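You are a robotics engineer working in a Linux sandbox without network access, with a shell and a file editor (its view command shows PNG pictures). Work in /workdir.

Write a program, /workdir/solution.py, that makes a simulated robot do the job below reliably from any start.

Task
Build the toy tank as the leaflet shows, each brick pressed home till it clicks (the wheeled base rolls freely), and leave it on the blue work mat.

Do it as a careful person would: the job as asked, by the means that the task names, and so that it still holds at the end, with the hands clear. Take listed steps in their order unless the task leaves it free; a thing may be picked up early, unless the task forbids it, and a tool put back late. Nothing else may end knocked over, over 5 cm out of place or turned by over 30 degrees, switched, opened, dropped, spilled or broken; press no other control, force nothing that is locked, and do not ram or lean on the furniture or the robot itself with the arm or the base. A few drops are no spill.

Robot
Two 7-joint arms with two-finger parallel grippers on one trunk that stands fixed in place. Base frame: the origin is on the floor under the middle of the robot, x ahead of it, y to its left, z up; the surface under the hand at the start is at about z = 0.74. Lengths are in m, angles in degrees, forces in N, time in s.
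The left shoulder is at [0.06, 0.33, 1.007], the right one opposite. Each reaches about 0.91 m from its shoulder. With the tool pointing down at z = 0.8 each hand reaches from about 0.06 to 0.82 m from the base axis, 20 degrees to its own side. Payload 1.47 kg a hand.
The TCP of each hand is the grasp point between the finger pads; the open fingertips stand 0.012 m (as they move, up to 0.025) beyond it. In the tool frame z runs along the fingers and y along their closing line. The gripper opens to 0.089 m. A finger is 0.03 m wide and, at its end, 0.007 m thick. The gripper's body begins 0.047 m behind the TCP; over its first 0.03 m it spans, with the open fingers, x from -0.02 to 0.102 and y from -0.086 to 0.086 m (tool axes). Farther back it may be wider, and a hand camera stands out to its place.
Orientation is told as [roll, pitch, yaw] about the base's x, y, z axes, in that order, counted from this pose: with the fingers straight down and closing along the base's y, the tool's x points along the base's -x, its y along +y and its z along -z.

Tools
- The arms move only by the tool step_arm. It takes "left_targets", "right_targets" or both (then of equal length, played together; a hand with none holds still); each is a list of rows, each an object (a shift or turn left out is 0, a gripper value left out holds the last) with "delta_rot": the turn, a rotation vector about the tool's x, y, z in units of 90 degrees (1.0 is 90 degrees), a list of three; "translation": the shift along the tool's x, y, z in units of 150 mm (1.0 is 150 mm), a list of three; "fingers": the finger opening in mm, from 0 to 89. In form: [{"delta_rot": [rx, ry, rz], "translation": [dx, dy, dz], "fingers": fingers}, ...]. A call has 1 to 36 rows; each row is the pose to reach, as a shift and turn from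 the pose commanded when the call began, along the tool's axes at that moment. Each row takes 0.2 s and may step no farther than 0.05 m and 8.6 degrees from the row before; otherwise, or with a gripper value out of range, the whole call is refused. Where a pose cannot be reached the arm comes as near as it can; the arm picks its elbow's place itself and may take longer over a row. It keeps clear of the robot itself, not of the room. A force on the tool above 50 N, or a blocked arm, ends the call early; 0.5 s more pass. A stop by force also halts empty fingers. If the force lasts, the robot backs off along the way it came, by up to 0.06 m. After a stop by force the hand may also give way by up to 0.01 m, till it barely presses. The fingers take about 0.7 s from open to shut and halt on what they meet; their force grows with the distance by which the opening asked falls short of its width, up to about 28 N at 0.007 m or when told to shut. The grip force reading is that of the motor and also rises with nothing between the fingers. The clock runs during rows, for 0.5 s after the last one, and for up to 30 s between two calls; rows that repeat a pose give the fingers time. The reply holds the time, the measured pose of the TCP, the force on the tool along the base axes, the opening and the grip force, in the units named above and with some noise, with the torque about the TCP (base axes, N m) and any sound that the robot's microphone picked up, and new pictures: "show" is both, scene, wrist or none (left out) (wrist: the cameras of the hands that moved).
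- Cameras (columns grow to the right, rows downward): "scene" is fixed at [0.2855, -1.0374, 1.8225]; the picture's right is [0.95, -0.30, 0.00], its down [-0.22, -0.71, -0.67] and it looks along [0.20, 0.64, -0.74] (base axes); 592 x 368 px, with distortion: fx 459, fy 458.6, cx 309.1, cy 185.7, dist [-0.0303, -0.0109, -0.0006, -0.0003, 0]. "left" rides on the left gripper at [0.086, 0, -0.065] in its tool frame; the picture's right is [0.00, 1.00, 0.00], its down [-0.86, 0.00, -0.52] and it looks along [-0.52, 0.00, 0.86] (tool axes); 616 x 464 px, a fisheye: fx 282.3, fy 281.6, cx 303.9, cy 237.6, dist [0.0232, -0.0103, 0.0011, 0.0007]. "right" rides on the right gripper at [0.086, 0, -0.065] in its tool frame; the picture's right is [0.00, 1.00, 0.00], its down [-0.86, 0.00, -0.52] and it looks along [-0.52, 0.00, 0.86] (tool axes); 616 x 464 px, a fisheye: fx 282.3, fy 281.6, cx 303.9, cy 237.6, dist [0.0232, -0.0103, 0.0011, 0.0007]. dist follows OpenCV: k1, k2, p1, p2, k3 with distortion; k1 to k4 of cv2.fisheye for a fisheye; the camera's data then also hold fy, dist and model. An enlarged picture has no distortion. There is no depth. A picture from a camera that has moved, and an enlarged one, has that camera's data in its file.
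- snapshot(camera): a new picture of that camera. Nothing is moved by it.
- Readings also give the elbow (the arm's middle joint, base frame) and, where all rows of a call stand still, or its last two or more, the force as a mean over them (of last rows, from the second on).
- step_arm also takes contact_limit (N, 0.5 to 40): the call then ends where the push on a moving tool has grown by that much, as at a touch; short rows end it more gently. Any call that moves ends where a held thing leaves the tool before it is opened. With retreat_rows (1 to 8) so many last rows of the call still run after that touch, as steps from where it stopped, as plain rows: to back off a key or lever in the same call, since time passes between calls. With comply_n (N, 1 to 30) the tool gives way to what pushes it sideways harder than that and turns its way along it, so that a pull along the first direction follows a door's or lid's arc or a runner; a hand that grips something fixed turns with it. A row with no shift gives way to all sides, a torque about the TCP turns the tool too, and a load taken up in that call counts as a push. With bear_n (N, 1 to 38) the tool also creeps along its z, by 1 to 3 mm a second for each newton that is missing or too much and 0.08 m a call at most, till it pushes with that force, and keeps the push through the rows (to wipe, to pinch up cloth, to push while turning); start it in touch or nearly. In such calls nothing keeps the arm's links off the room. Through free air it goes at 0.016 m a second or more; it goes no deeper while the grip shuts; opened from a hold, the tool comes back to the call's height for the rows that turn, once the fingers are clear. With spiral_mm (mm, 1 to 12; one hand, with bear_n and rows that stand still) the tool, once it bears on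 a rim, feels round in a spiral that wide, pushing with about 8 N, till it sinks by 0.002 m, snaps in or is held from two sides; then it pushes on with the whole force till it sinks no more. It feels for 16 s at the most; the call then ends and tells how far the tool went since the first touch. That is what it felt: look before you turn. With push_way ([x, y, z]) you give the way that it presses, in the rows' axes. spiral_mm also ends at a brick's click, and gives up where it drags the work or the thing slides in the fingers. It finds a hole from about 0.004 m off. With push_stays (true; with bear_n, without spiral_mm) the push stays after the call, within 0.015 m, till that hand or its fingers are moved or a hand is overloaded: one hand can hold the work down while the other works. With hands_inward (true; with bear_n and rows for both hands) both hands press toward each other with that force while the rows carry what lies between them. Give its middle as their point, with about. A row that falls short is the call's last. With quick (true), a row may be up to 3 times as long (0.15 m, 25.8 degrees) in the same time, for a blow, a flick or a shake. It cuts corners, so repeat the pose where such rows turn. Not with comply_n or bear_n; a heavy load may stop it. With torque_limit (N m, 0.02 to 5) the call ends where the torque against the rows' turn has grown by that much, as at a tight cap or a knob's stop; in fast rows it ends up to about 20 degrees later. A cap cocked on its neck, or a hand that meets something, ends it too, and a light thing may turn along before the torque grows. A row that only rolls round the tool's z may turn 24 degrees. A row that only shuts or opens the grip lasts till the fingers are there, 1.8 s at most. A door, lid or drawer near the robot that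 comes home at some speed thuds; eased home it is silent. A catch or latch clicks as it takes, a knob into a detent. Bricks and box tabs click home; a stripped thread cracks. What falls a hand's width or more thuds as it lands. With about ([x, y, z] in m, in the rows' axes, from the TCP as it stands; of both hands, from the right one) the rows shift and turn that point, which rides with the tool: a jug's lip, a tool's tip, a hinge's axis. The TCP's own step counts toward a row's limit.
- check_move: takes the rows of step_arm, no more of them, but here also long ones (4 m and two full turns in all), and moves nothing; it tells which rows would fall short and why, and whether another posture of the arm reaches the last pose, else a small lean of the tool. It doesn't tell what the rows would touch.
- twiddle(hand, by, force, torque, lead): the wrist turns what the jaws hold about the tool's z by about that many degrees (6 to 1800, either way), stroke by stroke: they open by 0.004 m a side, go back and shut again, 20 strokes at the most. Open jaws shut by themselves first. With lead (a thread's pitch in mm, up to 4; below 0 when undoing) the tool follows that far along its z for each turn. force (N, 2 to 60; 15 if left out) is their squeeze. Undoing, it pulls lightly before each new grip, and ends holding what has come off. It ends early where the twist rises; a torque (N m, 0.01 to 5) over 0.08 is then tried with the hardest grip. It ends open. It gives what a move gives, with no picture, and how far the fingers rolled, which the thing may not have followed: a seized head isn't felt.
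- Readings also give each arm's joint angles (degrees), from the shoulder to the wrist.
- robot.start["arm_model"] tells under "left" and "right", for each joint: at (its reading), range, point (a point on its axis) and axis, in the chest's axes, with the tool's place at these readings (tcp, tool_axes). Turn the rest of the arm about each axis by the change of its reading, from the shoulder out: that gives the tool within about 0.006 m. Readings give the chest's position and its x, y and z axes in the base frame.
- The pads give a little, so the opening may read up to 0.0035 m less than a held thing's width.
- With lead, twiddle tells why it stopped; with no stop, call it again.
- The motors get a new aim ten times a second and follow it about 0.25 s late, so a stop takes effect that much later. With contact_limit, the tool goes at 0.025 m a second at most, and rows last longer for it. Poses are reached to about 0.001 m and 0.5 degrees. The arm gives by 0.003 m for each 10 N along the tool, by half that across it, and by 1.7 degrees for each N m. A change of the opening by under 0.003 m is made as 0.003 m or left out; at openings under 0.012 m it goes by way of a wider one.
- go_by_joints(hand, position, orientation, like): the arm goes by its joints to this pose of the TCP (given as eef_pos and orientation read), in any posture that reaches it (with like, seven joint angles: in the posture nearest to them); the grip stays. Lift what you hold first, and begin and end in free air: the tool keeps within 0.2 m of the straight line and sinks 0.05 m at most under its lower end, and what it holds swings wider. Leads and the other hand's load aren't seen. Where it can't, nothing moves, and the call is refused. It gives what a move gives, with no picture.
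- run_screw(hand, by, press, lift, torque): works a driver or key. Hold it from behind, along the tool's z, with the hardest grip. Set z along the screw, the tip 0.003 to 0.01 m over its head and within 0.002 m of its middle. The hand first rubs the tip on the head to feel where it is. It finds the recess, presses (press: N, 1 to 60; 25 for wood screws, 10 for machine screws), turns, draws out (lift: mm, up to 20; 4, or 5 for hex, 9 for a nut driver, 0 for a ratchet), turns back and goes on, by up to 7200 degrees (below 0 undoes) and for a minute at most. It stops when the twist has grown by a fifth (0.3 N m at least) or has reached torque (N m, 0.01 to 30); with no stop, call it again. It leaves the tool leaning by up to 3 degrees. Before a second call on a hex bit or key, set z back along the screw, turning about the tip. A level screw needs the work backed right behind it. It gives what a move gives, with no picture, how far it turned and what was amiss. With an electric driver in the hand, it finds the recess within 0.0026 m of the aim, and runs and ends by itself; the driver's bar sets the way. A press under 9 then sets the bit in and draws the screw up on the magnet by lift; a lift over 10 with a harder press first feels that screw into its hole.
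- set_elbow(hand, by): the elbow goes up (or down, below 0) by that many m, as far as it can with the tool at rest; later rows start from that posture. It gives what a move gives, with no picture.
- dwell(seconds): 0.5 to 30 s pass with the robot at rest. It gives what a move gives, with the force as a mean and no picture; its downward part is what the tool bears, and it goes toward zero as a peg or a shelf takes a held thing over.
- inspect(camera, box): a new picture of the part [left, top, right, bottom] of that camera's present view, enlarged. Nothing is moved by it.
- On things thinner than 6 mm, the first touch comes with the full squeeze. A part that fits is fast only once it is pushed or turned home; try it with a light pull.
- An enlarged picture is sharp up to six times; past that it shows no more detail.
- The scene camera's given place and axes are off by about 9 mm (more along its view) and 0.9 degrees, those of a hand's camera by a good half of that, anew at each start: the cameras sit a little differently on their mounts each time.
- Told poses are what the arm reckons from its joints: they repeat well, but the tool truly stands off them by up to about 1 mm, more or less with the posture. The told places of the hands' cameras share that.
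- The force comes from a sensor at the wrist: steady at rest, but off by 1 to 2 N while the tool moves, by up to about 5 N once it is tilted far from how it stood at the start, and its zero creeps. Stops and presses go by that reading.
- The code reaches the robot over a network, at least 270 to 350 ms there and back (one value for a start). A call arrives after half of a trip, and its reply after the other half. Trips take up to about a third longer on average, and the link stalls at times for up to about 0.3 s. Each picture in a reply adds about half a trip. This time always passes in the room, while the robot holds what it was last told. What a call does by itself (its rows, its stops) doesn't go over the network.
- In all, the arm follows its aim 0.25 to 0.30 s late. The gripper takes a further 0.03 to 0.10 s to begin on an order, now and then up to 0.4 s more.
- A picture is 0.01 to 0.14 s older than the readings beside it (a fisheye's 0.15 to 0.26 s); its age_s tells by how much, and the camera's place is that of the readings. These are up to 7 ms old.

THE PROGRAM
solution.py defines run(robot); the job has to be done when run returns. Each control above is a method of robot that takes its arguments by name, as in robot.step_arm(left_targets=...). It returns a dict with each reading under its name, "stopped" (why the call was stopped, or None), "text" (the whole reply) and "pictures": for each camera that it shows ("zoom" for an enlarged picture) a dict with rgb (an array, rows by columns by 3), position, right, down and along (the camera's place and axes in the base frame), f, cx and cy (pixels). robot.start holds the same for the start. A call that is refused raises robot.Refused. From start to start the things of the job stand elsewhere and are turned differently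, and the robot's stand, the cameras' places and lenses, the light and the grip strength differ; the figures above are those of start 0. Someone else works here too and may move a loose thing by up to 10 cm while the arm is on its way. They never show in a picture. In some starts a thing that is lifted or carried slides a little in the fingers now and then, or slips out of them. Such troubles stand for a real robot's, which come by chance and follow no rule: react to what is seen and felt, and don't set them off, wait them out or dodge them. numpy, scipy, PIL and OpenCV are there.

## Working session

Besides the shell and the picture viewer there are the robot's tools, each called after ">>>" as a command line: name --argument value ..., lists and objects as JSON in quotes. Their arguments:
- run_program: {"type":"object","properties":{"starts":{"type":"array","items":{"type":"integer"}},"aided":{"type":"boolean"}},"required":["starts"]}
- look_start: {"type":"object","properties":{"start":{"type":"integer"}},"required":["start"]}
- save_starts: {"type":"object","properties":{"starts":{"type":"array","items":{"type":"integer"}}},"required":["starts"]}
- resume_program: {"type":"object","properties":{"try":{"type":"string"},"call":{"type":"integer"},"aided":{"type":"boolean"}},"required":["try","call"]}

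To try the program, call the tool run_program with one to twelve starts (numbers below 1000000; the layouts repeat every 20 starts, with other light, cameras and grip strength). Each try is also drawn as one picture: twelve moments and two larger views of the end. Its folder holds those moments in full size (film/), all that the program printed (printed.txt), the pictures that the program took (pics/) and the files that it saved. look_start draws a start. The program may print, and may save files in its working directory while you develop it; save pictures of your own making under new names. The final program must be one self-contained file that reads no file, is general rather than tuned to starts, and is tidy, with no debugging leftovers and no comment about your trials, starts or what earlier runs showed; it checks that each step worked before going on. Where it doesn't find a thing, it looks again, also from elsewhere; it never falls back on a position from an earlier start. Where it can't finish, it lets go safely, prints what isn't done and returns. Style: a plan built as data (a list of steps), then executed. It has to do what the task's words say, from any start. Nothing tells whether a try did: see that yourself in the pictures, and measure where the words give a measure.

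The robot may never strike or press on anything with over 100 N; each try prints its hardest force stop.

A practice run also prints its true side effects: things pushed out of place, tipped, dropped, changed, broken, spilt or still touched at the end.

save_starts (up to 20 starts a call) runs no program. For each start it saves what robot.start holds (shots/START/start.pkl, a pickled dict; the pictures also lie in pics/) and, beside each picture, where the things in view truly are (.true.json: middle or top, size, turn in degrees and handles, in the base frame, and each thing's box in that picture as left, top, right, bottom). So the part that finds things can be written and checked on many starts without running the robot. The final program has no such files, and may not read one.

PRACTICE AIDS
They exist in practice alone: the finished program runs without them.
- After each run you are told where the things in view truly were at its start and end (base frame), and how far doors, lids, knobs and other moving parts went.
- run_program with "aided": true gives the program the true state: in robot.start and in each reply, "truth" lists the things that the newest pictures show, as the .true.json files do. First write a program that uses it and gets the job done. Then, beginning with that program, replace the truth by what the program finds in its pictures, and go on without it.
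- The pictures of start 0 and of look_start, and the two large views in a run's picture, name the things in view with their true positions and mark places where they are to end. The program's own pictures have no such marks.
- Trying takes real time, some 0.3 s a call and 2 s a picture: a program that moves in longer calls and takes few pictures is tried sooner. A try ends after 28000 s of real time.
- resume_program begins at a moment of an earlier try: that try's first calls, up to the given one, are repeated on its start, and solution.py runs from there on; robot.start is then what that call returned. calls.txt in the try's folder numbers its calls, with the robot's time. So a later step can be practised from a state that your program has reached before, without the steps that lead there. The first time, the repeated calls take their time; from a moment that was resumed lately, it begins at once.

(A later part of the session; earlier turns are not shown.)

```bash
cd /workdir && cat src/40_arm.py src/50_table.py
```

```text
# ------------------------------------------------------------------------------------------- arms

# Hand frame: at the TCP, z from the fingertips to the wrist, y along the closing line, x away from the camera.
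HAND_TO_TOOL = np.diag([-1.0, 1, -1, 1])
CAMERA = frame((-86, 0, 65), yaw=90, roll=148.96)
WIDEST, FINGER_HALF_WIDTH = 89.0, 15.5
TWIST_MARGIN = 12.0
GIVE_ALONG, GIVE_ACROSS = 0.42, 0.17     # mm for each N that the hand presses down with


def finger_depth(opening):
    """How far the fingertips stand beyond the TCP."""
    return float(np.interp(opening, [0, 16, 32, 48, 64, 70, 89], [24.1, 25, 24.7, 23, 20, 18.4, 12.2]))


def hand_boxes(opening):
    """The hand as columns (x0, x1, y0, y1, foot) that reach upward: six for the fingers, then the body."""
    tip, inner, span = -finger_depth(opening), opening / 2, max(opening / 2 + 42, 62)
    boxes = []
    for wide, y0, y1, foot in ((FINGER_HALF_WIDTH, 0, 7, 0), (9.5, 0, 13.5, 11), (17, -2, 22, 38)):
        boxes += [(-wide, wide, inner + y0, inner + y1, tip + foot), (-wide, wide, -inner - y1, -inner - y0, tip + foot)]
    return np.array(boxes + [(-20, 20, -span, span, 32), (-104, 0, -30, 30, 45),
                             (-45, 45, -span, span, 70), (-75, 75, -75, 75, 130)])


def finger_shape(opening):
    fingers = Shape()
    for x0, x1, y0, y1, foot in hand_boxes(opening)[:6]:
        fingers.box(x0 - 0.7, x1 + 0.7, y0 - 0.5, y1 + 0.7, foot - 0.7, 60, edges=False)
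    return fingers


def clearance(hand, opening, points):
    """The least gap between the hand and the points; the body is given more room than the fingers."""
    points = points[norm(points[:, :2] - hand[:2, 3], axis=1) < 260]
    x, y, z = apply(inv(hand), points).T[..., None]
    x0, x1, y0, y1, foot = hand_boxes(opening).T
    gaps = np.max([x0 - x, x - x1, y0 - y, y - y1, foot - z], 0) - np.where(foot > 30, 6, 0)
    return gaps.min(initial=50.0)


def line(start, goal, step):
    change = params(inv(start) @ goal)
    count = int(max(1, np.ceil(norm(change[:3]) / step), np.ceil(norm(change[3:]) / 8)))
    return [start @ nudge(change * (i + 1) / count) for i in range(count)]


class Link:
    """The robot, with its newest readings."""

    def __init__(self, robot):
        self.robot, self.reply = robot, robot.start

    def call(self, control, **arguments):
        try:
            reply = getattr(self.robot, control)(**arguments)
        except self.robot.Refused as refusal:
            raise Trouble(f'{control} was refused: {refusal}') from refusal
        DBG['calls'] = DBG.get('calls', 0) + 1  # DBG
        if 'left_eef_pos' in reply:
            self.reply = reply
        return reply


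class Arm:
    def __init__(self, link, side):
        self.link, self.side = link, side
        start = link.robot.start
        model = start['arm_model'][side]
        joints = np.array(model['point']) * 1000
        self.shoulder = np.array(start['chest position']) * 1000 + joints[1] @ np.array(start['chest axes'])
        self.upper, self.fore = norm(joints[3] - joints[1]), norm(joints[5] - joints[3])
        to_wrist = joints[5] - np.array(model['tcp']) * 1000
        self.wrist_up = abs(to_wrist @ model['axis'][6])
        self.wrist_back = np.sqrt(to_wrist @ to_wrist - self.wrist_up ** 2)
        self.roll_sign = np.sign(model['axis'][6][2])
        self.lens = link.call('snapshot', camera=side)['pictures'][side]
        self.mount = CAMERA
        self.white = None
        self.aim = self.pose
        self.load = None
        self.clicks = 0

    @property
    def pose(self):
        roll, pitch, yaw = self.link.reply[self.side + '_orientation']
        return frame(np.array(self.link.reply[self.side + '_eef_pos']) * 1000, yaw, pitch, roll)

    @property
    def opening(self):
        return self.link.reply[self.side + '_width'] * 1000

    @property
    def force(self):
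        return np.array(self.link.reply[self.side + '_contact_force'])

    def azimuth(self, xy):
        return np.degrees(np.arctan2(xy[1] - self.shoulder[1], xy[0] - self.shoulder[0]))

    def distance(self, xy):
        return norm(np.asarray(xy)[..., :2] - self.shoulder[:2], axis=-1)

    def posture(self, hand):
        """The wrist's centre, and the hand's twist on the forearm (0 to 360), with the elbow up."""
        axis = hand[:3, 2]
        forearm = hand[:3, 3] - self.shoulder
        for _ in range(3):
            outward = forearm - (forearm @ axis) * axis
            outward /= norm(outward)
            wrist = hand[:3, 3] + self.wrist_up * axis - self.wrist_back * outward
            span = wrist - self.shoulder
            stretch = norm(span)
            bend = np.arccos(np.clip((self.fore ** 2 + stretch ** 2 - self.upper ** 2) / (2 * self.fore * stretch), -1, 1))
            slope = np.arcsin(span[2] / stretch) - bend
            forearm = np.r_[np.cos(slope) * span[:2] / norm(span[:2]), np.sin(slope)]
        return wrist, np.degrees(np.arctan2(-outward @ hand[:3, 1], outward @ hand[:3, 0])) % 360

    def stretch(self, hand):
        return norm(self.posture(hand)[0] - self.shoulder)

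    def reaches(self, hand):
        wrist, twist = self.posture(hand)
        return 115 < norm(wrist - self.shoulder) < self.upper + self.fore - 12 and abs(twist - 180) < 180 - TWIST_MARGIN

    def play(self, poses, fingers=None, **options):
        """Runs through the poses, a row each. Returns why it was stopped, or None."""
        while poses:
            turns = [norm(params(inv(self.aim) @ pose)[3:]) for pose in poses[:36]]
            count = next((i for i, turn in enumerate(turns) if turn > 165), len(turns))
            rows = []
            for pose in poses[:count]:
                change = params(HAND_TO_TOOL @ inv(self.aim) @ pose @ HAND_TO_TOOL)
                rows.append({'translation': (change[:3] / 150).tolist(), 'delta_rot': (change[3:] / 90).tolist()})
                if fingers is not None:
                    rows[-1]['fingers'] = float(np.clip(fingers, 0, WIDEST))
            reply = self.link.call('step_arm', **{self.side + '_targets': rows}, **options)
            self.clicks += sum(row.count('click') for row in reply['text'].splitlines() if row.startswith('heard'))
            dbg_reply(self, reply)  # DBG
            if reply['stopped']:
                self.aim = self.pose
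                return reply['stopped']
            self.aim, poses = poses[count - 1], poses[count:]
        return None

    def glide(self, poses, fingers=None, **options):
        """Runs through poses at which nothing should stop the hand."""
        stopped = self.play(poses, fingers, **options)
        if stopped:
            raise Trouble(f'the {self.side} hand was stopped: {stopped}')

    def follow(self, poses, fingers=None):
        """Goes through free air, and makes sure of arriving."""
        goal = poses[-1]
        for _ in range(2):
            self.glide(poses + [goal] * 2, fingers)
            miss = params(inv(goal) @ self.pose)
            if norm(miss[:3]) < 2.5 and norm(miss[3:]) < 1.5:
                self.aim = goal @ nudge(miss / 2)
                return
            self.aim = self.pose
            if norm(miss[:3]) > 25:
                break
            poses = line(self.aim, goal, 10)
        raise Trouble(f'the {self.side} hand fell short')

    def lift_elbow(self):
        """Brings the elbow back up if it has swung aside, toward a wall or the other arm."""
        elbow = np.array(self.link.reply[self.side + '_elbow']) * 1000
        aside = self.distance(elbow) * np.sin(np.radians(self.azimuth(elbow) - self.azimuth(self.pose[:2, 3])))
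        if abs(aside) > 55:
            self.link.call('set_elbow', hand=self.side, by=0.3)
            dbg_log('  elbow', self.side, aside, elbow, np.array(self.link.reply[self.side + '_elbow']) * 1000)  # DBG

    def move(self, *goals, step=20, fingers=None):
        poses = [self.aim]
        for goal in goals:
            poses += line(poses[-1], goal, step)
        self.follow(poses[1:], fingers)

    def grip(self, opening):
        self.play([self.aim] * 3, opening)

    def routes(self, goal):
        """Ways to the goal that never wind the wrist past its ends, as poses at height 0, two to a row."""
        start, end = self.aim[:2, 3], goal[:2, 3]
        joint = 180 + self.roll_sign * self.link.reply[self.side + '_joint angles'][6]
        twists = [near + wrap(yaw_of(pose) - self.azimuth(pose[:2, 3]) - near)
                  for pose, near in ((self.aim, joint), (goal, self.posture(goal)[1]))]
        leans = [params(inv(levelled(pose)) @ pose)[3:5] for pose in (self.aim, goal)]
        middle = (start + end) / 2
        inward = np.array([max(middle[0] - 110, self.shoulder[0] + 270), middle[1]])
        inside = np.array([min(middle[0], self.shoulder[0] + 360), 0.45 * middle[1]])
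        share, pace = np.linspace(0, 1, 401), 22 if self.load else 40
        for via, turning in ((middle, (0, 1)), (middle, (0, 0.1)), (middle, (0.9, 1)), (middle, (0.45, 0.55)),
                             (inward, (0.45, 0.55)), (inside, (0.45, 0.55))):
            x, y = (np.interp(share, (0, 0.5, 1), (start[i], via[i], end[i])) for i in (0, 1))
            path = np.c_[x, y, self.azimuth((x, y)) + np.interp(share, turning, twists),
                         np.outer(1 - share, leans[0]) + np.outer(share, leans[1])]
            steps = np.diff(path, axis=0)
            rows = np.r_[0, np.cumsum(np.maximum(norm(steps[:, :2], axis=1) / pace, norm(steps[:, 2:], axis=1) / 8)) + share[1:] / 100]
            stations = np.linspace(0, rows[-1], 2 * int(rows[-1]) + 3)
            yield [frame((x, y, 0), yaw) @ nudge((0, 0, 0, roll, pitch, 0))
                   for x, y, yaw, roll, pitch in np.transpose([np.interp(stations, rows, column) for column in path.T])]

    def height_over(self, hand, points, solids):
        """The lowest height of the TCP at which these solids of the hand pass well over the points."""
        level = levelled(hand)
        near = apply(inv(level), points[norm(points[:, :2] - hand[:2, 3], axis=1) < 230])
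        height = 0.0
        for solid in solids:
            solid = apply(inv(level) @ hand, solid)
            low, high = solid.min(0), solid.max(0)
            under = ((near[:, :2] > low[:2] - 12) & (near[:, :2] < high[:2] + 12)).all(1)
            height = max(height, near[under, 2].max(initial=0) + 14 - low[2])
        return height

    def travel(self, goal, points, fingers=None):
        """Goes to the goal, no higher on the way than the points make it."""
        solids = [np.stack(np.meshgrid(box[:2], box[2:4], (box[4], box[4] + 40)), -1).reshape(-1, 3)
                  for box in hand_boxes(max(self.opening, fingers or 0))] + ([self.load.outline()] if self.load else [])
        start, ends = self.aim, (self.aim[2, 3], goal[2, 3])
        best = None
        for route in self.routes(goal):
            needed = np.array([ends[0]] + [self.height_over(hand, points, solids) for hand in route[1:-1]] + [ends[1]])
            apart = np.abs(np.subtract.outer(range(len(route)), range(len(route))))
            heights = np.maximum((needed - 13 * np.maximum(apart - 2, 0)).max(1), min(ends))
            route = [raised(hand, height) for hand, height in zip(route, heights)]
            if heights.max() < min(ends) + 400 and max(map(self.stretch, route)) < self.upper + self.fore - 4:
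                cost = heights.max() + 0.3 * len(route)
                if best is None or cost < best[0]:
                    best = cost, route
                if heights.max() < max(ends) + 15:
                    break
        if best is None:
            raise Trouble(f'no free way for the {self.side} hand')
        route = best[1]
        rise = line(start, route[0], 25) + route[:1] if route[0][2, 3] > ends[0] + 1 else []
        fall = route[-1:] + line(route[-1], goal, 25) if route[-1][2, 3] > ends[1] + 1 else []
        rows = rise + route[2::2] + fall
        stride = 6 if self.distance(points[points[:, 2] > self.shoulder[2] + 200]).min(initial=1000) < 400 else 16
        while len(rows) > stride + 2:
            self.glide(rows[:stride], fingers)
            self.lift_elbow()
            rows = rows[stride:]
        self.follow(rows, fingers)
        self.lift_elbow()

    def grope(self, goal):
        """Goes to the goal unless something is in the way. Tells whether it got there."""
        met = self.play(line(self.aim, goal, 3) + [goal] * 2, contact_limit=4)
        if met and 'force on the tool changed' not in met:
            raise Trouble(f'the {self.side} hand was stopped: {met}')
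        if not met:
            self.aim = goal @ nudge(params(inv(goal) @ self.pose) / 2)
        return not met

    def bear(self, force, sway=None):
        """Presses straight down, and either gives way to the sides or sways: far that way, less far back."""
        press = {'bear_n': force, 'push_way': (-(self.aim @ HAND_TO_TOOL)[2, :3]).tolist()}
        if sway is None:
            self.glide([self.aim] * 5, comply_n=3, **press)
        else:
            shares = np.interp(range(1, 21), (0, 7, 17, 20), (0, 1, -0.45, 0))
            self.glide([shifted(self.aim, share * sway) for share in shares], **press)

    def inward(self):
        """The level direction from the hand to the shoulder. A hand that presses down creeps the other way."""
        xy = self.pose[:2, 3]
        return np.r_[(self.shoulder[:2] - xy) / self.distance(xy), 0]

    def ease(self):
        """Ends a press, in which the hand was sent some way past where it stands."""
        pose = self.pose
        self.aim = shifted(pose, self.force[2] * (GIVE_ACROSS * self.inward() - (0, 0, GIVE_ALONG)))
        self.play(line(self.aim, pose, 4) + [pose])
        self.aim = self.pose

    def touch(self, *stages):
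        """Goes down by (depth, mm a row) stages until the hand meets something. Tells whether it did."""
        start, poses = self.aim, [self.aim]
        for depth, step in stages:
            poses += line(poses[-1], raised(start, -depth), step)
        met = self.play(poses[1:] + poses[-1:], contact_limit=4)
        if met and 'force on the tool changed' not in met:
            raise Trouble(f'the {self.side} hand was stopped: {met}')
        self.aim = raised(start, self.aim[2, 3] - start[2, 3])
        return bool(met)

    def closeup(self, point, radius):
        """An enlarged picture of what lies within this radius of the point."""
        hand = self.pose
        seen = apply(inv(hand @ self.mount), point)
        column, row = fisheye(self.lens, seen)
        size = max(self.lens['f'] * np.arctan(radius / norm(seen)), 30)
        rows, columns = self.lens['rgb'].shape[:2]
        box = [int(np.clip(value, 0, end)) for value, end in
               ((column - size, columns - 20), (row - size, rows - 20), (column + size, columns), (row + size, rows))]
        picture = self.link.call('inspect', camera=self.side, box=box)['pictures']['zoom']
        dbg_picture(self, 'zoom', picture, hand, point, radius)  # DBG
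        return Closeup(picture, hand, hand @ self.mount, finger_shape(self.opening))

    def wide_view(self):
        picture = self.link.call('snapshot', camera=self.side)['pictures'][self.side]
        dbg_picture(self, 'cal', picture, self.pose, 0, 0)  # DBG
        return WideView(picture, self.pose, self.pose @ self.mount, finger_shape(self.opening))

    def overview(self, table_height):
        picture = self.link.call('snapshot', camera=self.side)['pictures'][self.side]
        dbg_picture(self, 'wide', picture, self.pose, table_height, 0)  # DBG
        overview = Overview(picture, self.pose @ self.mount, table_height)
        if overview.white is not None:
            self.white = overview.white
        return overview


# ------------------------------------------------------------------------------------------ table

LEAFLET_WIDTH, LEAFLET_HEIGHT, LEAFLET_LEAN = 420.0, 270.0, 27.0
SURVEY_HEIGHT = 260.0


class Table:
    """What is known about the table and the things on it."""

    def __init__(self):
        self.height = 740.0
        self.low, self.high = np.full(2, np.inf), np.full(2, -np.inf)
        self.mat, self.mat_half = None, None
        self.leaflet = np.zeros((0, 3))
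        self.stock = [BASE] + [step.kind for step in PLAN]
        self.things = []
        self.site = None
        self.strange = np.zeros((0, 3))

    def lose(self, thing):
        """Forgets a thing that has gone from its place, and keeps clear of where it may be."""
        steps = np.arange(-150, 151, 15)
        self.things.remove(thing)
        self.strange = np.vstack([self.strange, grid(steps, steps).reshape(-1, 3) + (*thing.xy, thing.outline()[:, 2].max())])

    def inside_mat(self, points):
        """How far inside the mat's rim these points are."""
        points = np.asarray(points)[..., :2]
        return (self.mat_half - np.abs((points - self.mat[:2, 3]) @ self.mat[:2, :2])).min(-1)

    def mat_corners(self):
        """A frame at each corner of the mat, on the table, with its x and y along the rim."""
        signs = (-1, -1), (1, -1), (1, 1), (-1, 1)
        return [self.mat @ frame((*(self.mat_half * sign), -MAT_THICKNESS), 90 * i) for i, sign in enumerate(signs)]

    def ground(self, xy):
        return self.height + MAT_THICKNESS * (self.inside_mat(xy) > 0)

    def stands_level(self, thing):
        """Whether a thing stands all on the mat or all beside it."""
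        inside = self.inside_mat(thing.outline())
        return inside.min() > -3 or inside.max() < -1.5

    def obstacles(self, without=None):
        """Points on all that a hand must keep clear of; the table's two ends count as walls."""
        walls = grid(np.arange(0, 1200, 20), (self.low[1] - 5, self.high[1] + 5)).reshape(-1, 3) + (0, 0, 1500)
        return np.vstack([walls, self.leaflet, self.strange] + [thing.outline() for thing in self.things if thing is not without])

    def note_extent(self, overview):
        if overview.top.any():
            low, high = np.percentile(overview.points[overview.top][:, :2], (0.1, 99.9), axis=0)
            self.low, self.high = np.minimum(self.low, low), np.maximum(self.high, high)

    def note_mat(self, overview):
        """Tells whether the whole mat is in this overview."""
        points = overview.points[overview.mat][:, :2].astype(np.float32)
        if len(points) * overview.CELL ** 2 < 6000:
            return False
        middle, size, turn = cv2.minAreaRect(points)
        self.mat, self.mat_half = frame((*middle, self.height + MAT_THICKNESS), turn), np.array(size) / 2 + 2
        return bool(overview.seen[cv2.dilate(overview.mat.astype(np.uint8), disc(9)) > 0].all())

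    def note_leaflet(self, overview):
        """Finds the leaflet by the long dark line along its foot, behind the mat."""
        light = np.log(overview.colours.mean(2)).astype(np.float32)
        depths, sides = np.arange(95, 330, 1.5), np.arange(-420, 420, 3.0)
        best, foot = 0.45, None
        for turn in np.arange(-30, 30.1, 0.5):
            place = frame(self.mat[:3, 3], turn)
            band = sample(light, overview.cells(apply(place, grid(depths, sides))))
            dark = np.clip((np.minimum(band[:-8], band[8:]) - band[4:-4]) / 0.08, 0, 1)
            merit = cv2.blur(dark, (int(LEAFLET_WIDTH / 3), 1), borderType=cv2.BORDER_CONSTANT) - depths[4:-4, None] / 2000
            row, column = np.unravel_index(merit.argmax(), merit.shape)
            if merit[row, column] > best:
                best, foot = merit[row, column], place @ frame((depths[row + 4] - 7, sides[column], 0))
        if foot is None:
            return False
        face = grid(np.arange(0, LEAFLET_HEIGHT + 1, 15), np.linspace(-0.53, 0.53, 30) * LEAFLET_WIDTH).reshape(-1, 3)
        self.leaflet = apply(foot, np.c_[face[:, 0] * np.tan(np.radians(LEAFLET_LEAN)), face[:, 1], face[:, 0]])
        dbg_log('leaflet', foot[:2, 3] - self.mat[:2, 3], yaw_of(foot), best)  # DBG
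        return True

    def neighbours(self, xy, without=None):
        """The things that may hide a part at this place, as blockers."""
        return [(thing.pose, thing.shape) for thing in self.things if thing is not without and norm(thing.xy - xy) < 170]

    def blobs(self, overview):
        """The patches of an overview that nothing known accounts for, biggest first."""
        known = np.zeros(overview.seen.shape, np.uint8)
        for points in [thing.outline() for thing in self.things] + [self.leaflet]:
            known |= overview.shadow(points)
        rest = overview.covered & (overview.inside > 0) & (cv2.dilate(overview.hull().astype(np.uint8), disc(7)) > 0)
        rest = cv2.morphologyEx((rest & (cv2.dilate(known, disc(7)) == 0)).astype(np.uint8), cv2.MORPH_OPEN, disc(9))
        _, labels, stats, _ = cv2.connectedComponentsWithStats(rest)
        return [labels == i for i in np.argsort(-stats[:, 4]) if i and stats[i, 4] * overview.CELL ** 2 > 170]

    def forget_doubtful(self, overview):
        """Forgets parts where the table shows bare, and those that something unknown lies right against."""
        bare = (overview.top | overview.mat).astype(np.uint8)
        self.things = [thing for thing in self.things if sample(
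            bare, overview.cells(apply(thing.pose, thing.kind.footprint))[None], cv2.INTER_NEAREST).mean() < 0.45]
        for blob in filter(overview.solid, self.blobs(overview)):
            near = cv2.dilate(blob.astype(np.uint8), disc(11))
            self.things = [thing for thing in self.things
                          if not ((overview.shadow(thing.outline()) & near).any() and overview.shows_whole(thing))]
        if len(self.strange):
            self.strange = self.strange[sample(overview.inside, overview.cells(self.strange)[None])[0] < 5]

    def look_over(self, arm):
        """Takes stock of what the hand's camera shows from here."""
        overview = arm.overview(self.height)
        if overview.white is None:
            return
        self.note_extent(overview)
        self.forget_doubtful(overview)
        for blob in self.blobs(overview):
            if overview.inside[blob].max() > 35:
                middle, radius = cv2.minEnclosingCircle(overview.points[blob][:, :2].astype(np.float32))
                self.explain(arm.closeup((*middle, self.height), min(radius + 12, 130)), overview, blob)
        for blob in filter(overview.solid, self.blobs(overview)):
            self.strange = np.vstack([self.strange, overview.points[blob][::7] + (0, 0, DECK_HEIGHT)])
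        dbg_overview(overview, self)  # DBG

    def explain(self, view, overview, blob):
        """Notes the parts that make up a blob, one after the other."""
        patches = [blob]
        while patches:
            xy = overview.points[patches[0]][:, :2].mean(0)
            thing = identify(self.stock, view, overview, patches[0], self.ground, self.neighbours(xy))
            dbg_found(view, thing)  # DBG
            if thing and overview.shows_whole(thing) and all(norm(thing.xy - other.xy) > 10 for other in self.things):
                self.things.append(thing)
                patches = [patch for patch in self.blobs(overview) if (patch & np.any(patches, 0)).any()]
            else:
                patches.pop(0)
```

```bash
cd /workdir && cat src/60_setup.py src/70_handling.py
```

```text
# ------------------------------------------------------------------------------------------ robot

CALIBRATION_VIEWS = ((270, 260, 0, 0), (270, 100, 0, 70), (270, 100, 0, -70), (180, 100, 40, 0),
                     (180, 100, -40, 0), (90, 100, 0, 60), (90, 100, 0, -60), (90, 260, 0, 0))


class Worker:
    """The two arms at the table: looking round, and moving loose parts."""

    def __init__(self, robot):
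        self.link = Link(robot)
        self.left, self.right = Arm(self.link, 'left'), Arm(self.link, 'right')
        self.table = Table()
        self.out = {self.left, self.right}

    def park(self, arm):
        """Takes a hand to its own side, high and out of the other's way."""
        if arm in self.out:
            y = np.clip(arm.shoulder[1] * 1.65, self.table.low[1] + 180, self.table.high[1] - 180)
            xy = arm.shoulder[0] + 260, y
            arm.travel(frame((*xy, self.table.height + SURVEY_HEIGHT), arm.azimuth(xy) + 180), self.table.obstacles())
            self.out.remove(arm)

    def go(self, arm, goal, fingers=None, without=None):
        self.park(self.left if arm is self.right else self.right)
        self.out.add(arm)
        arm.travel(goal, self.table.obstacles(without), fingers)

    def hover(self, arm, xy, yaw, height=SURVEY_HEIGHT, pitch=0):
        """Holds the hand high over a place, or as near to it as is easy."""
        hand = frame((xy[0], np.clip(xy[1], self.table.low[1] + 150, self.table.high[1] - 150), self.table.height + height), yaw, pitch)
        while arm.stretch(hand) > arm.upper + arm.fore - 45:
            hand = shifted(hand, 0.03 * (arm.shoulder[:2] - hand[:2, 3]))
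        twist = arm.posture(hand)[1]
        hand = frame(hand[:3, 3], yaw + np.clip(twist, 30, 330) - twist, pitch)
        self.go(arm, hand, None if arm.load else WIDEST)

    def get_bearings(self):
        """Finds the table, the mat and the leaflet, and how the cameras sit on the hands."""
        for arm in (self.left, self.right):
            self.link.call('set_elbow', hand=arm.side, by=0.3)
            overview = arm.overview(self.table.height)
            self.table.note_extent(overview)
            self.table.note_mat(overview)
        self.feel_table(self.find_mat())
        self.calibrate(self.right)
        self.find_mat()
        self.calibrate(self.left)

    def find_mat(self):
        table = self.table
        for dx, dy in ((0, 0), (0, 0), (-40, 40), (30, -40), (-70, -80), (60, 80)):
            x, y = (500, 0) if table.mat is None else table.mat[:2, 3]
            self.hover(self.right, (x - 70 + dx, y + dy), 0, SURVEY_HEIGHT + 60, -12)
            overview = self.right.overview(table.height)
            table.note_extent(overview)
            if table.note_mat(overview) and table.note_leaflet(overview):
                dbg_overview(overview, table)  # DBG
                return overview
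        raise Trouble('the mat and the leaflet were not found')

    def feel_table(self, overview):
        """Learns the table's height by touching a bare spot of the mat."""
        arm = self.right
        room = cv2.distanceTransform(overview.mat.astype(np.uint8), cv2.DIST_L2, 5)
        merit = np.minimum(room, 40) - 0.05 * arm.distance(overview.points)
        x, y, _ = overview.points[np.unravel_index(merit.argmax(), merit.shape)]
        self.go(arm, frame((x, y, self.table.height + 70), arm.azimuth((x, y)) - 90), 20)
        arm.touch((70, 4))
        arm.move(raised(arm.aim, 5))
        if not arm.touch((9, 1.2)):
            raise Trouble('the mat was not felt')
        self.table.height = arm.pose[2, 3] - finger_depth(arm.opening) - MAT_THICKNESS
        arm.move(raised(arm.aim, 50))
        dbg_log('table', self.table.height, self.table.low, self.table.high)  # DBG

    def stations(self, arm):
        """Places and headings from which a hand's camera covers its side of the table."""
        x, y = self.table.mat[:2, 3]
        if arm is self.right:
            return [((x - 20, y + dy), -90) for dy in (10, -240, -470)]
        return [((x - 20, y + dy), 90) for dy in (290, 510)]

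    def calibrate(self, arm):
        """Finds how the camera sits on the hand, by looking at a corner of the mat from several sides."""
        table = self.table
        views = []
        for corner in sorted(table.mat_corners(), key=lambda corner: arm.distance(corner[:2, 3]))[:2]:
            xy = apply(corner, (25, 25, 0))[:2]
            for twist, height, ahead, aside in CALIBRATION_VIEWS:
                hand = frame((*xy, table.height + height), arm.azimuth(xy) + twist) @ frame((ahead, aside, 0))
                if arm.reaches(hand) and clearance(hand, WIDEST, table.obstacles()) > 15:
                    self.go(arm, hand, WIDEST)
                    views.append(arm.wide_view())
            mount, share = fit_mount(views, corner)
            dbg_log('mount', arm.side, len(views), params(inv(CAMERA) @ mount), share)  # DBG
            if share > GOOD_FIT and len(views) >= len(CALIBRATION_VIEWS) - 2:
                arm.mount = mount
                return
        raise Trouble(f'the {arm.side} camera could not be calibrated')

    def survey(self, shift=(0, 0)):
        """Takes stock of the whole table."""
        for arm in (self.left, self.right):
            for xy, yaw in self.stations(arm):
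                self.hover(arm, np.add(xy, shift), yaw)
                self.table.look_over(arm)

    def look_at(self, xy, height=SURVEY_HEIGHT, turn=0):
        """Takes stock of one place, with the nearer hand."""
        arm = self.left if xy[1] > self.table.mat[1, 3] + 170 and xy[1] > 0 else self.right
        self.hover(arm, xy, (90 if arm is self.left else -90) + turn, height)
        self.table.look_over(arm)

    def look_at_strange(self):
        """Looks from nearby at what could not be made out."""
        visited = []
        for _ in range(5):
            fresh = [xy for xy in self.table.strange[:, :2] if all(norm(xy - other) > 70 for other in visited)]
            if fresh:
                visited.append(np.mean([xy for xy in fresh if norm(xy - fresh[0]) < 70], 0))
                self.look_at(visited[-1], 190)

    def find(self, kind):
        """The thing of this kind that is nearest to the right arm. It is looked for if none is known, or too many."""
        table = self.table
        for shift in (None, (-40, 60), (40, -50), (0, 110), ()):
            found = [thing for thing in table.things if thing.kind is kind]
            if found and (len(found) <= table.stock.count(kind) or shift == ()):
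                return min(found, key=lambda thing: self.right.distance(thing.xy))
            if shift:
                table.things = [thing for thing in table.things if thing.kind.name == 'tank']
                self.survey(shift)
            self.look_at_strange()
        raise Trouble(f'no {kind.name} was found')


def fit_mount(views, corner):
    """The camera's pose on the hand that agrees best with these views of a corner of the mat."""
    rim = MatCorner()
    sights = [(view, rim, (), lambda x, hand=view.hand: (hand @ CAMERA @ nudge(x[:6]), corner @ frame((*x[6:8], 0), x[8])))
              for view in views]
    x, share = adjust(sights, (5, 5, 8, 0.6, 0.6, 0.6, 10, 10, 2), (20, 12, 6, 3, 2, 1.5, 1.5))
    dbg_log('corner', corner[:3, 3], x[6:])  # DBG
    return CAMERA @ nudge(x[:6]), share


# --------------------------------------------------------------------------------------- handling

LOOK_HEIGHT, CARRY_HEIGHT = 55.0, 30.0
PITCHES = 0, 12, -12, 24, -24, 36
BASE_GRIP_OFFSET, BASE_GRIP_HEIGHT = 24.0, 27.0


@dataclass(frozen=True)
class Grip:
    kind: Kind
    across: str
    offset: float
    tips: float
    turn: int = 0
    pitch: int = 0          # the hand leans about its closing line, to reach farther
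    skew: int = 0           # the fingers come at an angle, and turn the part as they shut

    @property
    def width(self):
        return 2 * self.kind.half[int(self.across == 'y')]

    @property
    def span(self):
        """The opening at which the fingers meet the part."""
        return (self.width + 40 * abs(np.sin(np.radians(self.skew)))) / np.cos(np.radians(self.skew))

    @property
    def awkwardness(self):
        return abs(self.pitch) + 2 * abs(self.skew)

    def hand(self, shut=True):
        """The hand's pose in the part's frame."""
        x, y, yaw = (self.offset, 0, 0) if self.across == 'y' else (0, self.offset, 90)
        corner = FINGER_HALF_WIDTH * abs(np.sin(np.radians(self.pitch)))
        tips = frame((x, y, self.tips + corner), yaw + self.turn + (0 if shut else self.skew), self.pitch)
        return tips @ frame((0, 0, finger_depth(self.width)))


def any_grips(kind):
    """All the grips by which a part can be moved about."""
    if kind is BASE:
        return [Grip(kind, 'y', side * BASE_GRIP_OFFSET, BASE_GRIP_HEIGHT, 0, pitch) for side in (-1, 1) for pitch in (0, 8, -8)]
    grips = []
    for across, width, length in (('x', *kind.half), ('y', *kind.half[::-1])):
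        if width < 35 and (across == 'y' or kind.period < 360):
            offsets = (0, length - 16, 16 - length) if length > 20 else (0, 7, -7)
            skews = (0, 18, -18, 36, -36) if length > width else (0,)
            grips += [Grip(kind, across, offset, 1.2 if kind.height == LEVEL else 5.0, turn, pitch, skew)
                      for offset, turn, pitch, skew in product(offsets, range(0, kind.period, 180), PITCHES, skews)]
    return grips


@dataclass
class Grasp:
    grip: Grip
    pose: np.ndarray        # the part's pose; of a symmetric part, the one that the grip is meant for
    opening: float
    merit: float

    @property
    def hand(self):
        return self.pose @ self.grip.hand(shut=False)


def best_grasp(arm, thing, grips, points):
    """Of the least awkward ways to take a thing, the one that leaves the fingers most room; or None."""
    points = points[norm(points[:, :2] - thing.xy, axis=1) < 330]
    poses = [thing.pose @ frame(yaw=turn) for turn in range(0, 360, thing.kind.period)]
    best = None
    for grip in sorted(grips, key=lambda grip: grip.awkwardness):
        if best and grip.awkwardness > best.grip.awkwardness:
            break
        for pose, hand in zip(poses, poses @ grip.hand(shut=False)):
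            if arm.reaches(hand) and arm.reaches(raised(hand, LOOK_HEIGHT)):
                for slack in (16, 12, 8):
                    gap = clearance(raised(hand, -min(grip.tips, 6)), grip.span + slack, points)
                    merit = min(gap, slack / 2) - abs(arm.posture(hand)[1] - 180) / 150 - abs(grip.offset) / 20
                    if gap > 2 and (best is None or merit > best.merit):
                        best = Grasp(grip, pose, grip.span + slack, merit)
                    if gap > slack / 2:
                        break
    return best


class Mover(Worker):
    """Takes loose parts up and sets them down."""

    def grasp_for(self, arm, thing, grips):
        return best_grasp(arm, thing, grips, self.table.obstacles(thing))

    def look_closely(self, arm, thing, grasp):
        """Makes sure of a part's kind and place from just above it."""
        kind, table = thing.kind, self.table
        view = arm.closeup(raised(thing.pose, kind.height / 2)[:3, 3], norm(kind.half) + 22)
        blockers = table.neighbours(thing.xy, thing)
        pose, share = view.locate(grasp.pose, kind.shape, 5, (-3, 0, 3), blockers=blockers)
        dbg_log('  close look', kind.name, params(inv(grasp.pose) @ pose), share)  # DBG
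        dbg_draw(view, [(pose, kind.shape)], 'pick')  # DBG
        colours_of(view, pose, kind.shape, arm.white, blockers)  # DBG
        if share < (FAIR_FIT if kind.peg else GOOD_FIT):
            table.things.remove(thing)
            raise Trouble(f'the {kind.name} is not where it was', thing.xy)
        grasp.pose = frame((*pose[:2, 3], table.ground(pose[:2, 3])), yaw_of(grasp.pose if kind.peg else pose))
        thing.pose = grasp.pose

    def pick(self, arm, thing, grasp):
        grip, table = grasp.grip, self.table
        self.go(arm, raised(grasp.hand, LOOK_HEIGHT), grasp.opening)
        self.look_closely(arm, thing, grasp)
        hand = grasp.hand
        arm.move(raised(hand, LOOK_HEIGHT), raised(hand, thing.kind.height - grip.tips + 12))
        drop = arm.aim[2, 3] - hand[2, 3]
        table.things.remove(thing)
        if thing.kind is BASE:
            blocked = arm.touch((drop, 2)) and arm.pose[2, 3] > hand[2, 3] + 1.5
        else:
            spare = grip.tips + (finger_depth(grip.width) - finger_depth(arm.opening)) * hand[2, 2]
            met = arm.touch((drop + spare - 3, 4), (drop + spare + 7, 1.2))
            error = arm.pose[2, 3] + spare - hand[2, 3]
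            dbg_log('  table touch', met, error, arm.force)  # DBG
            blocked = not met or abs(error) > 3.2
            if error > 1 and -60 < table.inside_mat(thing.xy) < 0:
                error -= MAT_THICKNESS
            hand = raised(hand, error)
        if blocked:
            raise Trouble(f'the fingers did not get down beside the {thing.kind.name}', thing.xy)
        arm.move(hand)
        arm.grip(0)
        dbg_log('  gripped', arm.opening, grip.width, arm.link.reply[arm.side + '_grip_force'], params(inv(hand) @ arm.pose))  # DBG
        if not -4.5 < arm.opening - grip.width < 2:
            arm.grip(grasp.opening)
            raise Trouble(f'the {thing.kind.name} was not gripped', thing.xy)
        DBG['gripped'] = arm.link.reply['time'], arm.pose[:3, 3]  # DBG
        arm.load = Thing(thing.kind, shifted(inv(grip.hand()), (inv(arm.pose) @ hand)[:3, 3] * (1, 0, 1)))
        arm.move(raised(hand, CARRY_HEIGHT))

    def put_down(self, arm, pose):
        """Sets the held part down at this pose. Returns it as it stands."""
        load, width = arm.load, arm.opening
        hand = pose @ inv(load.pose)
        self.go(arm, raised(hand, CARRY_HEIGHT))
        if not arm.touch((CARRY_HEIGHT - 4, 4), (CARRY_HEIGHT + 5, 1.2)) or arm.pose[2, 3] > hand[2, 3] + 14:
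            raise Trouble(f'the {load.kind.name} did not come down on the table', pose[:2, 3])
        stands = arm.pose @ load.pose
        arm.aim = arm.pose
        arm.load = None
        arm.grip(width + 12)
        arm.move(raised(hand, LOOK_HEIGHT))
        return Thing(load.kind, frame((*stands[:2, 3], pose[2, 3]), yaw_of(stands)))

    def free_spot(self, arm, load, then):
        """A clear place for the part in this hand, where the right hand can take it by one of these grips."""
        table, right, kind = self.table, self.right, load.kind
        points = np.vstack([table.obstacles(), table.site.outline()])
        nearest = cKDTree(points[:, :2])
        spots = grid(np.arange(table.low[0] + 30, table.mat[0, 3] + 200, 14),
                     np.arange(table.low[1] + 130, table.high[1] - 130, 14)).reshape(-1, 3)
        reach = np.array([arm.distance(spots), right.distance(spots)])
        spots = spots[(reach.min(0) > 230) & (reach.max(0) < 700)]
        far = np.maximum(arm.distance(spots), right.distance(spots))
        way = norm(spots[:, :2] - table.site.xy, axis=1) + norm(spots[:, :2] - arm.aim[:2, 3], axis=1)
        options = []
        for turn in range(-180, 180, 30):
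            yaw = yaw_of(arm.aim @ load.pose) + turn
            feet = spots[:, None] + apply(frame(yaw=yaw), kind.footprint)
            room, inside = nearest.query(feet[..., :2], distance_upper_bound=50)[0].min(1), table.inside_mat(feet)
            fine = (room > 16) & ((inside > 7).all(1) | (inside < -9).all(1)) & (feet[..., 0].min(1) > table.low[0] + 30)
            cost = 0.2 * way + 0.1 * abs(turn) - 5 * np.minimum(room, 50) + np.maximum(far - 620, 0)
            options += [(cost[i], *spots[i, :2], yaw) for i in np.flatnonzero(fine)]
        for _, x, y, yaw in sorted(options)[:3000]:
            pose = frame((x, y, table.ground((x, y))), yaw)
            hand = pose @ inv(load.pose)
            if (arm.reaches(hand) and arm.reaches(raised(hand, LOOK_HEIGHT)) and abs(arm.posture(hand)[1] - 180) < 155
                    and clearance(hand, arm.opening + 12, points) > 6):
                grasp = best_grasp(right, Thing(kind, pose), then, points)
                if grasp and grasp.merit > 2.5:
                    return pose
        raise Trouble(f'there is no free place for the {kind.name}')

    def shift(self, thing, then):
        """Takes a part to where the right hand can get one of these grips on it; or clears the way to it."""
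        grips = any_grips(thing.kind)
        arms = sorted((self.left, self.right), key=lambda arm: arm.distance(thing.xy))
        for arm in arms:
            grasp = self.grasp_for(arm, thing, grips)
            if grasp:
                dbg_log('shift', arm.side, thing.kind.name, thing.xy, grasp.grip.across, grasp.grip.offset, grasp.grip.pitch)  # DBG
                self.pick(arm, thing, grasp)
                self.table.things.append(self.put_down(arm, self.free_spot(arm, arm.load, then)))
                return
        others = [other for other in self.table.things if other is not thing and other.kind.model and norm(other.xy - thing.xy) < 130]
        for other in sorted(others, key=lambda other: norm(other.xy - thing.xy)):
            if any(self.grasp_for(arm, other, any_grips(other.kind)) for arm in arms):
                return self.shift(other, any_grips(other.kind))
        self.table.things.remove(thing)
        raise Trouble(f'the {thing.kind.name} cannot be gripped where it lies', thing.xy)

    def fetch(self, grips):
        """Gets a part into the right hand by one of these grips."""
        kind = grips[0].kind
        for _ in range(5):
            thing = self.find(kind)
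            grasp = self.grasp_for(self.right, thing, grips)
            if grasp and (kind is BASE or self.table.stands_level(thing)):
                dbg_log('fetch', kind.name, thing.xy, grasp.grip.turn, grasp.opening, grasp.merit)  # DBG
                self.pick(self.right, thing, grasp)
                return
            self.shift(thing, grips)
        raise Trouble(f'the {kind.name} could not be fetched')
```

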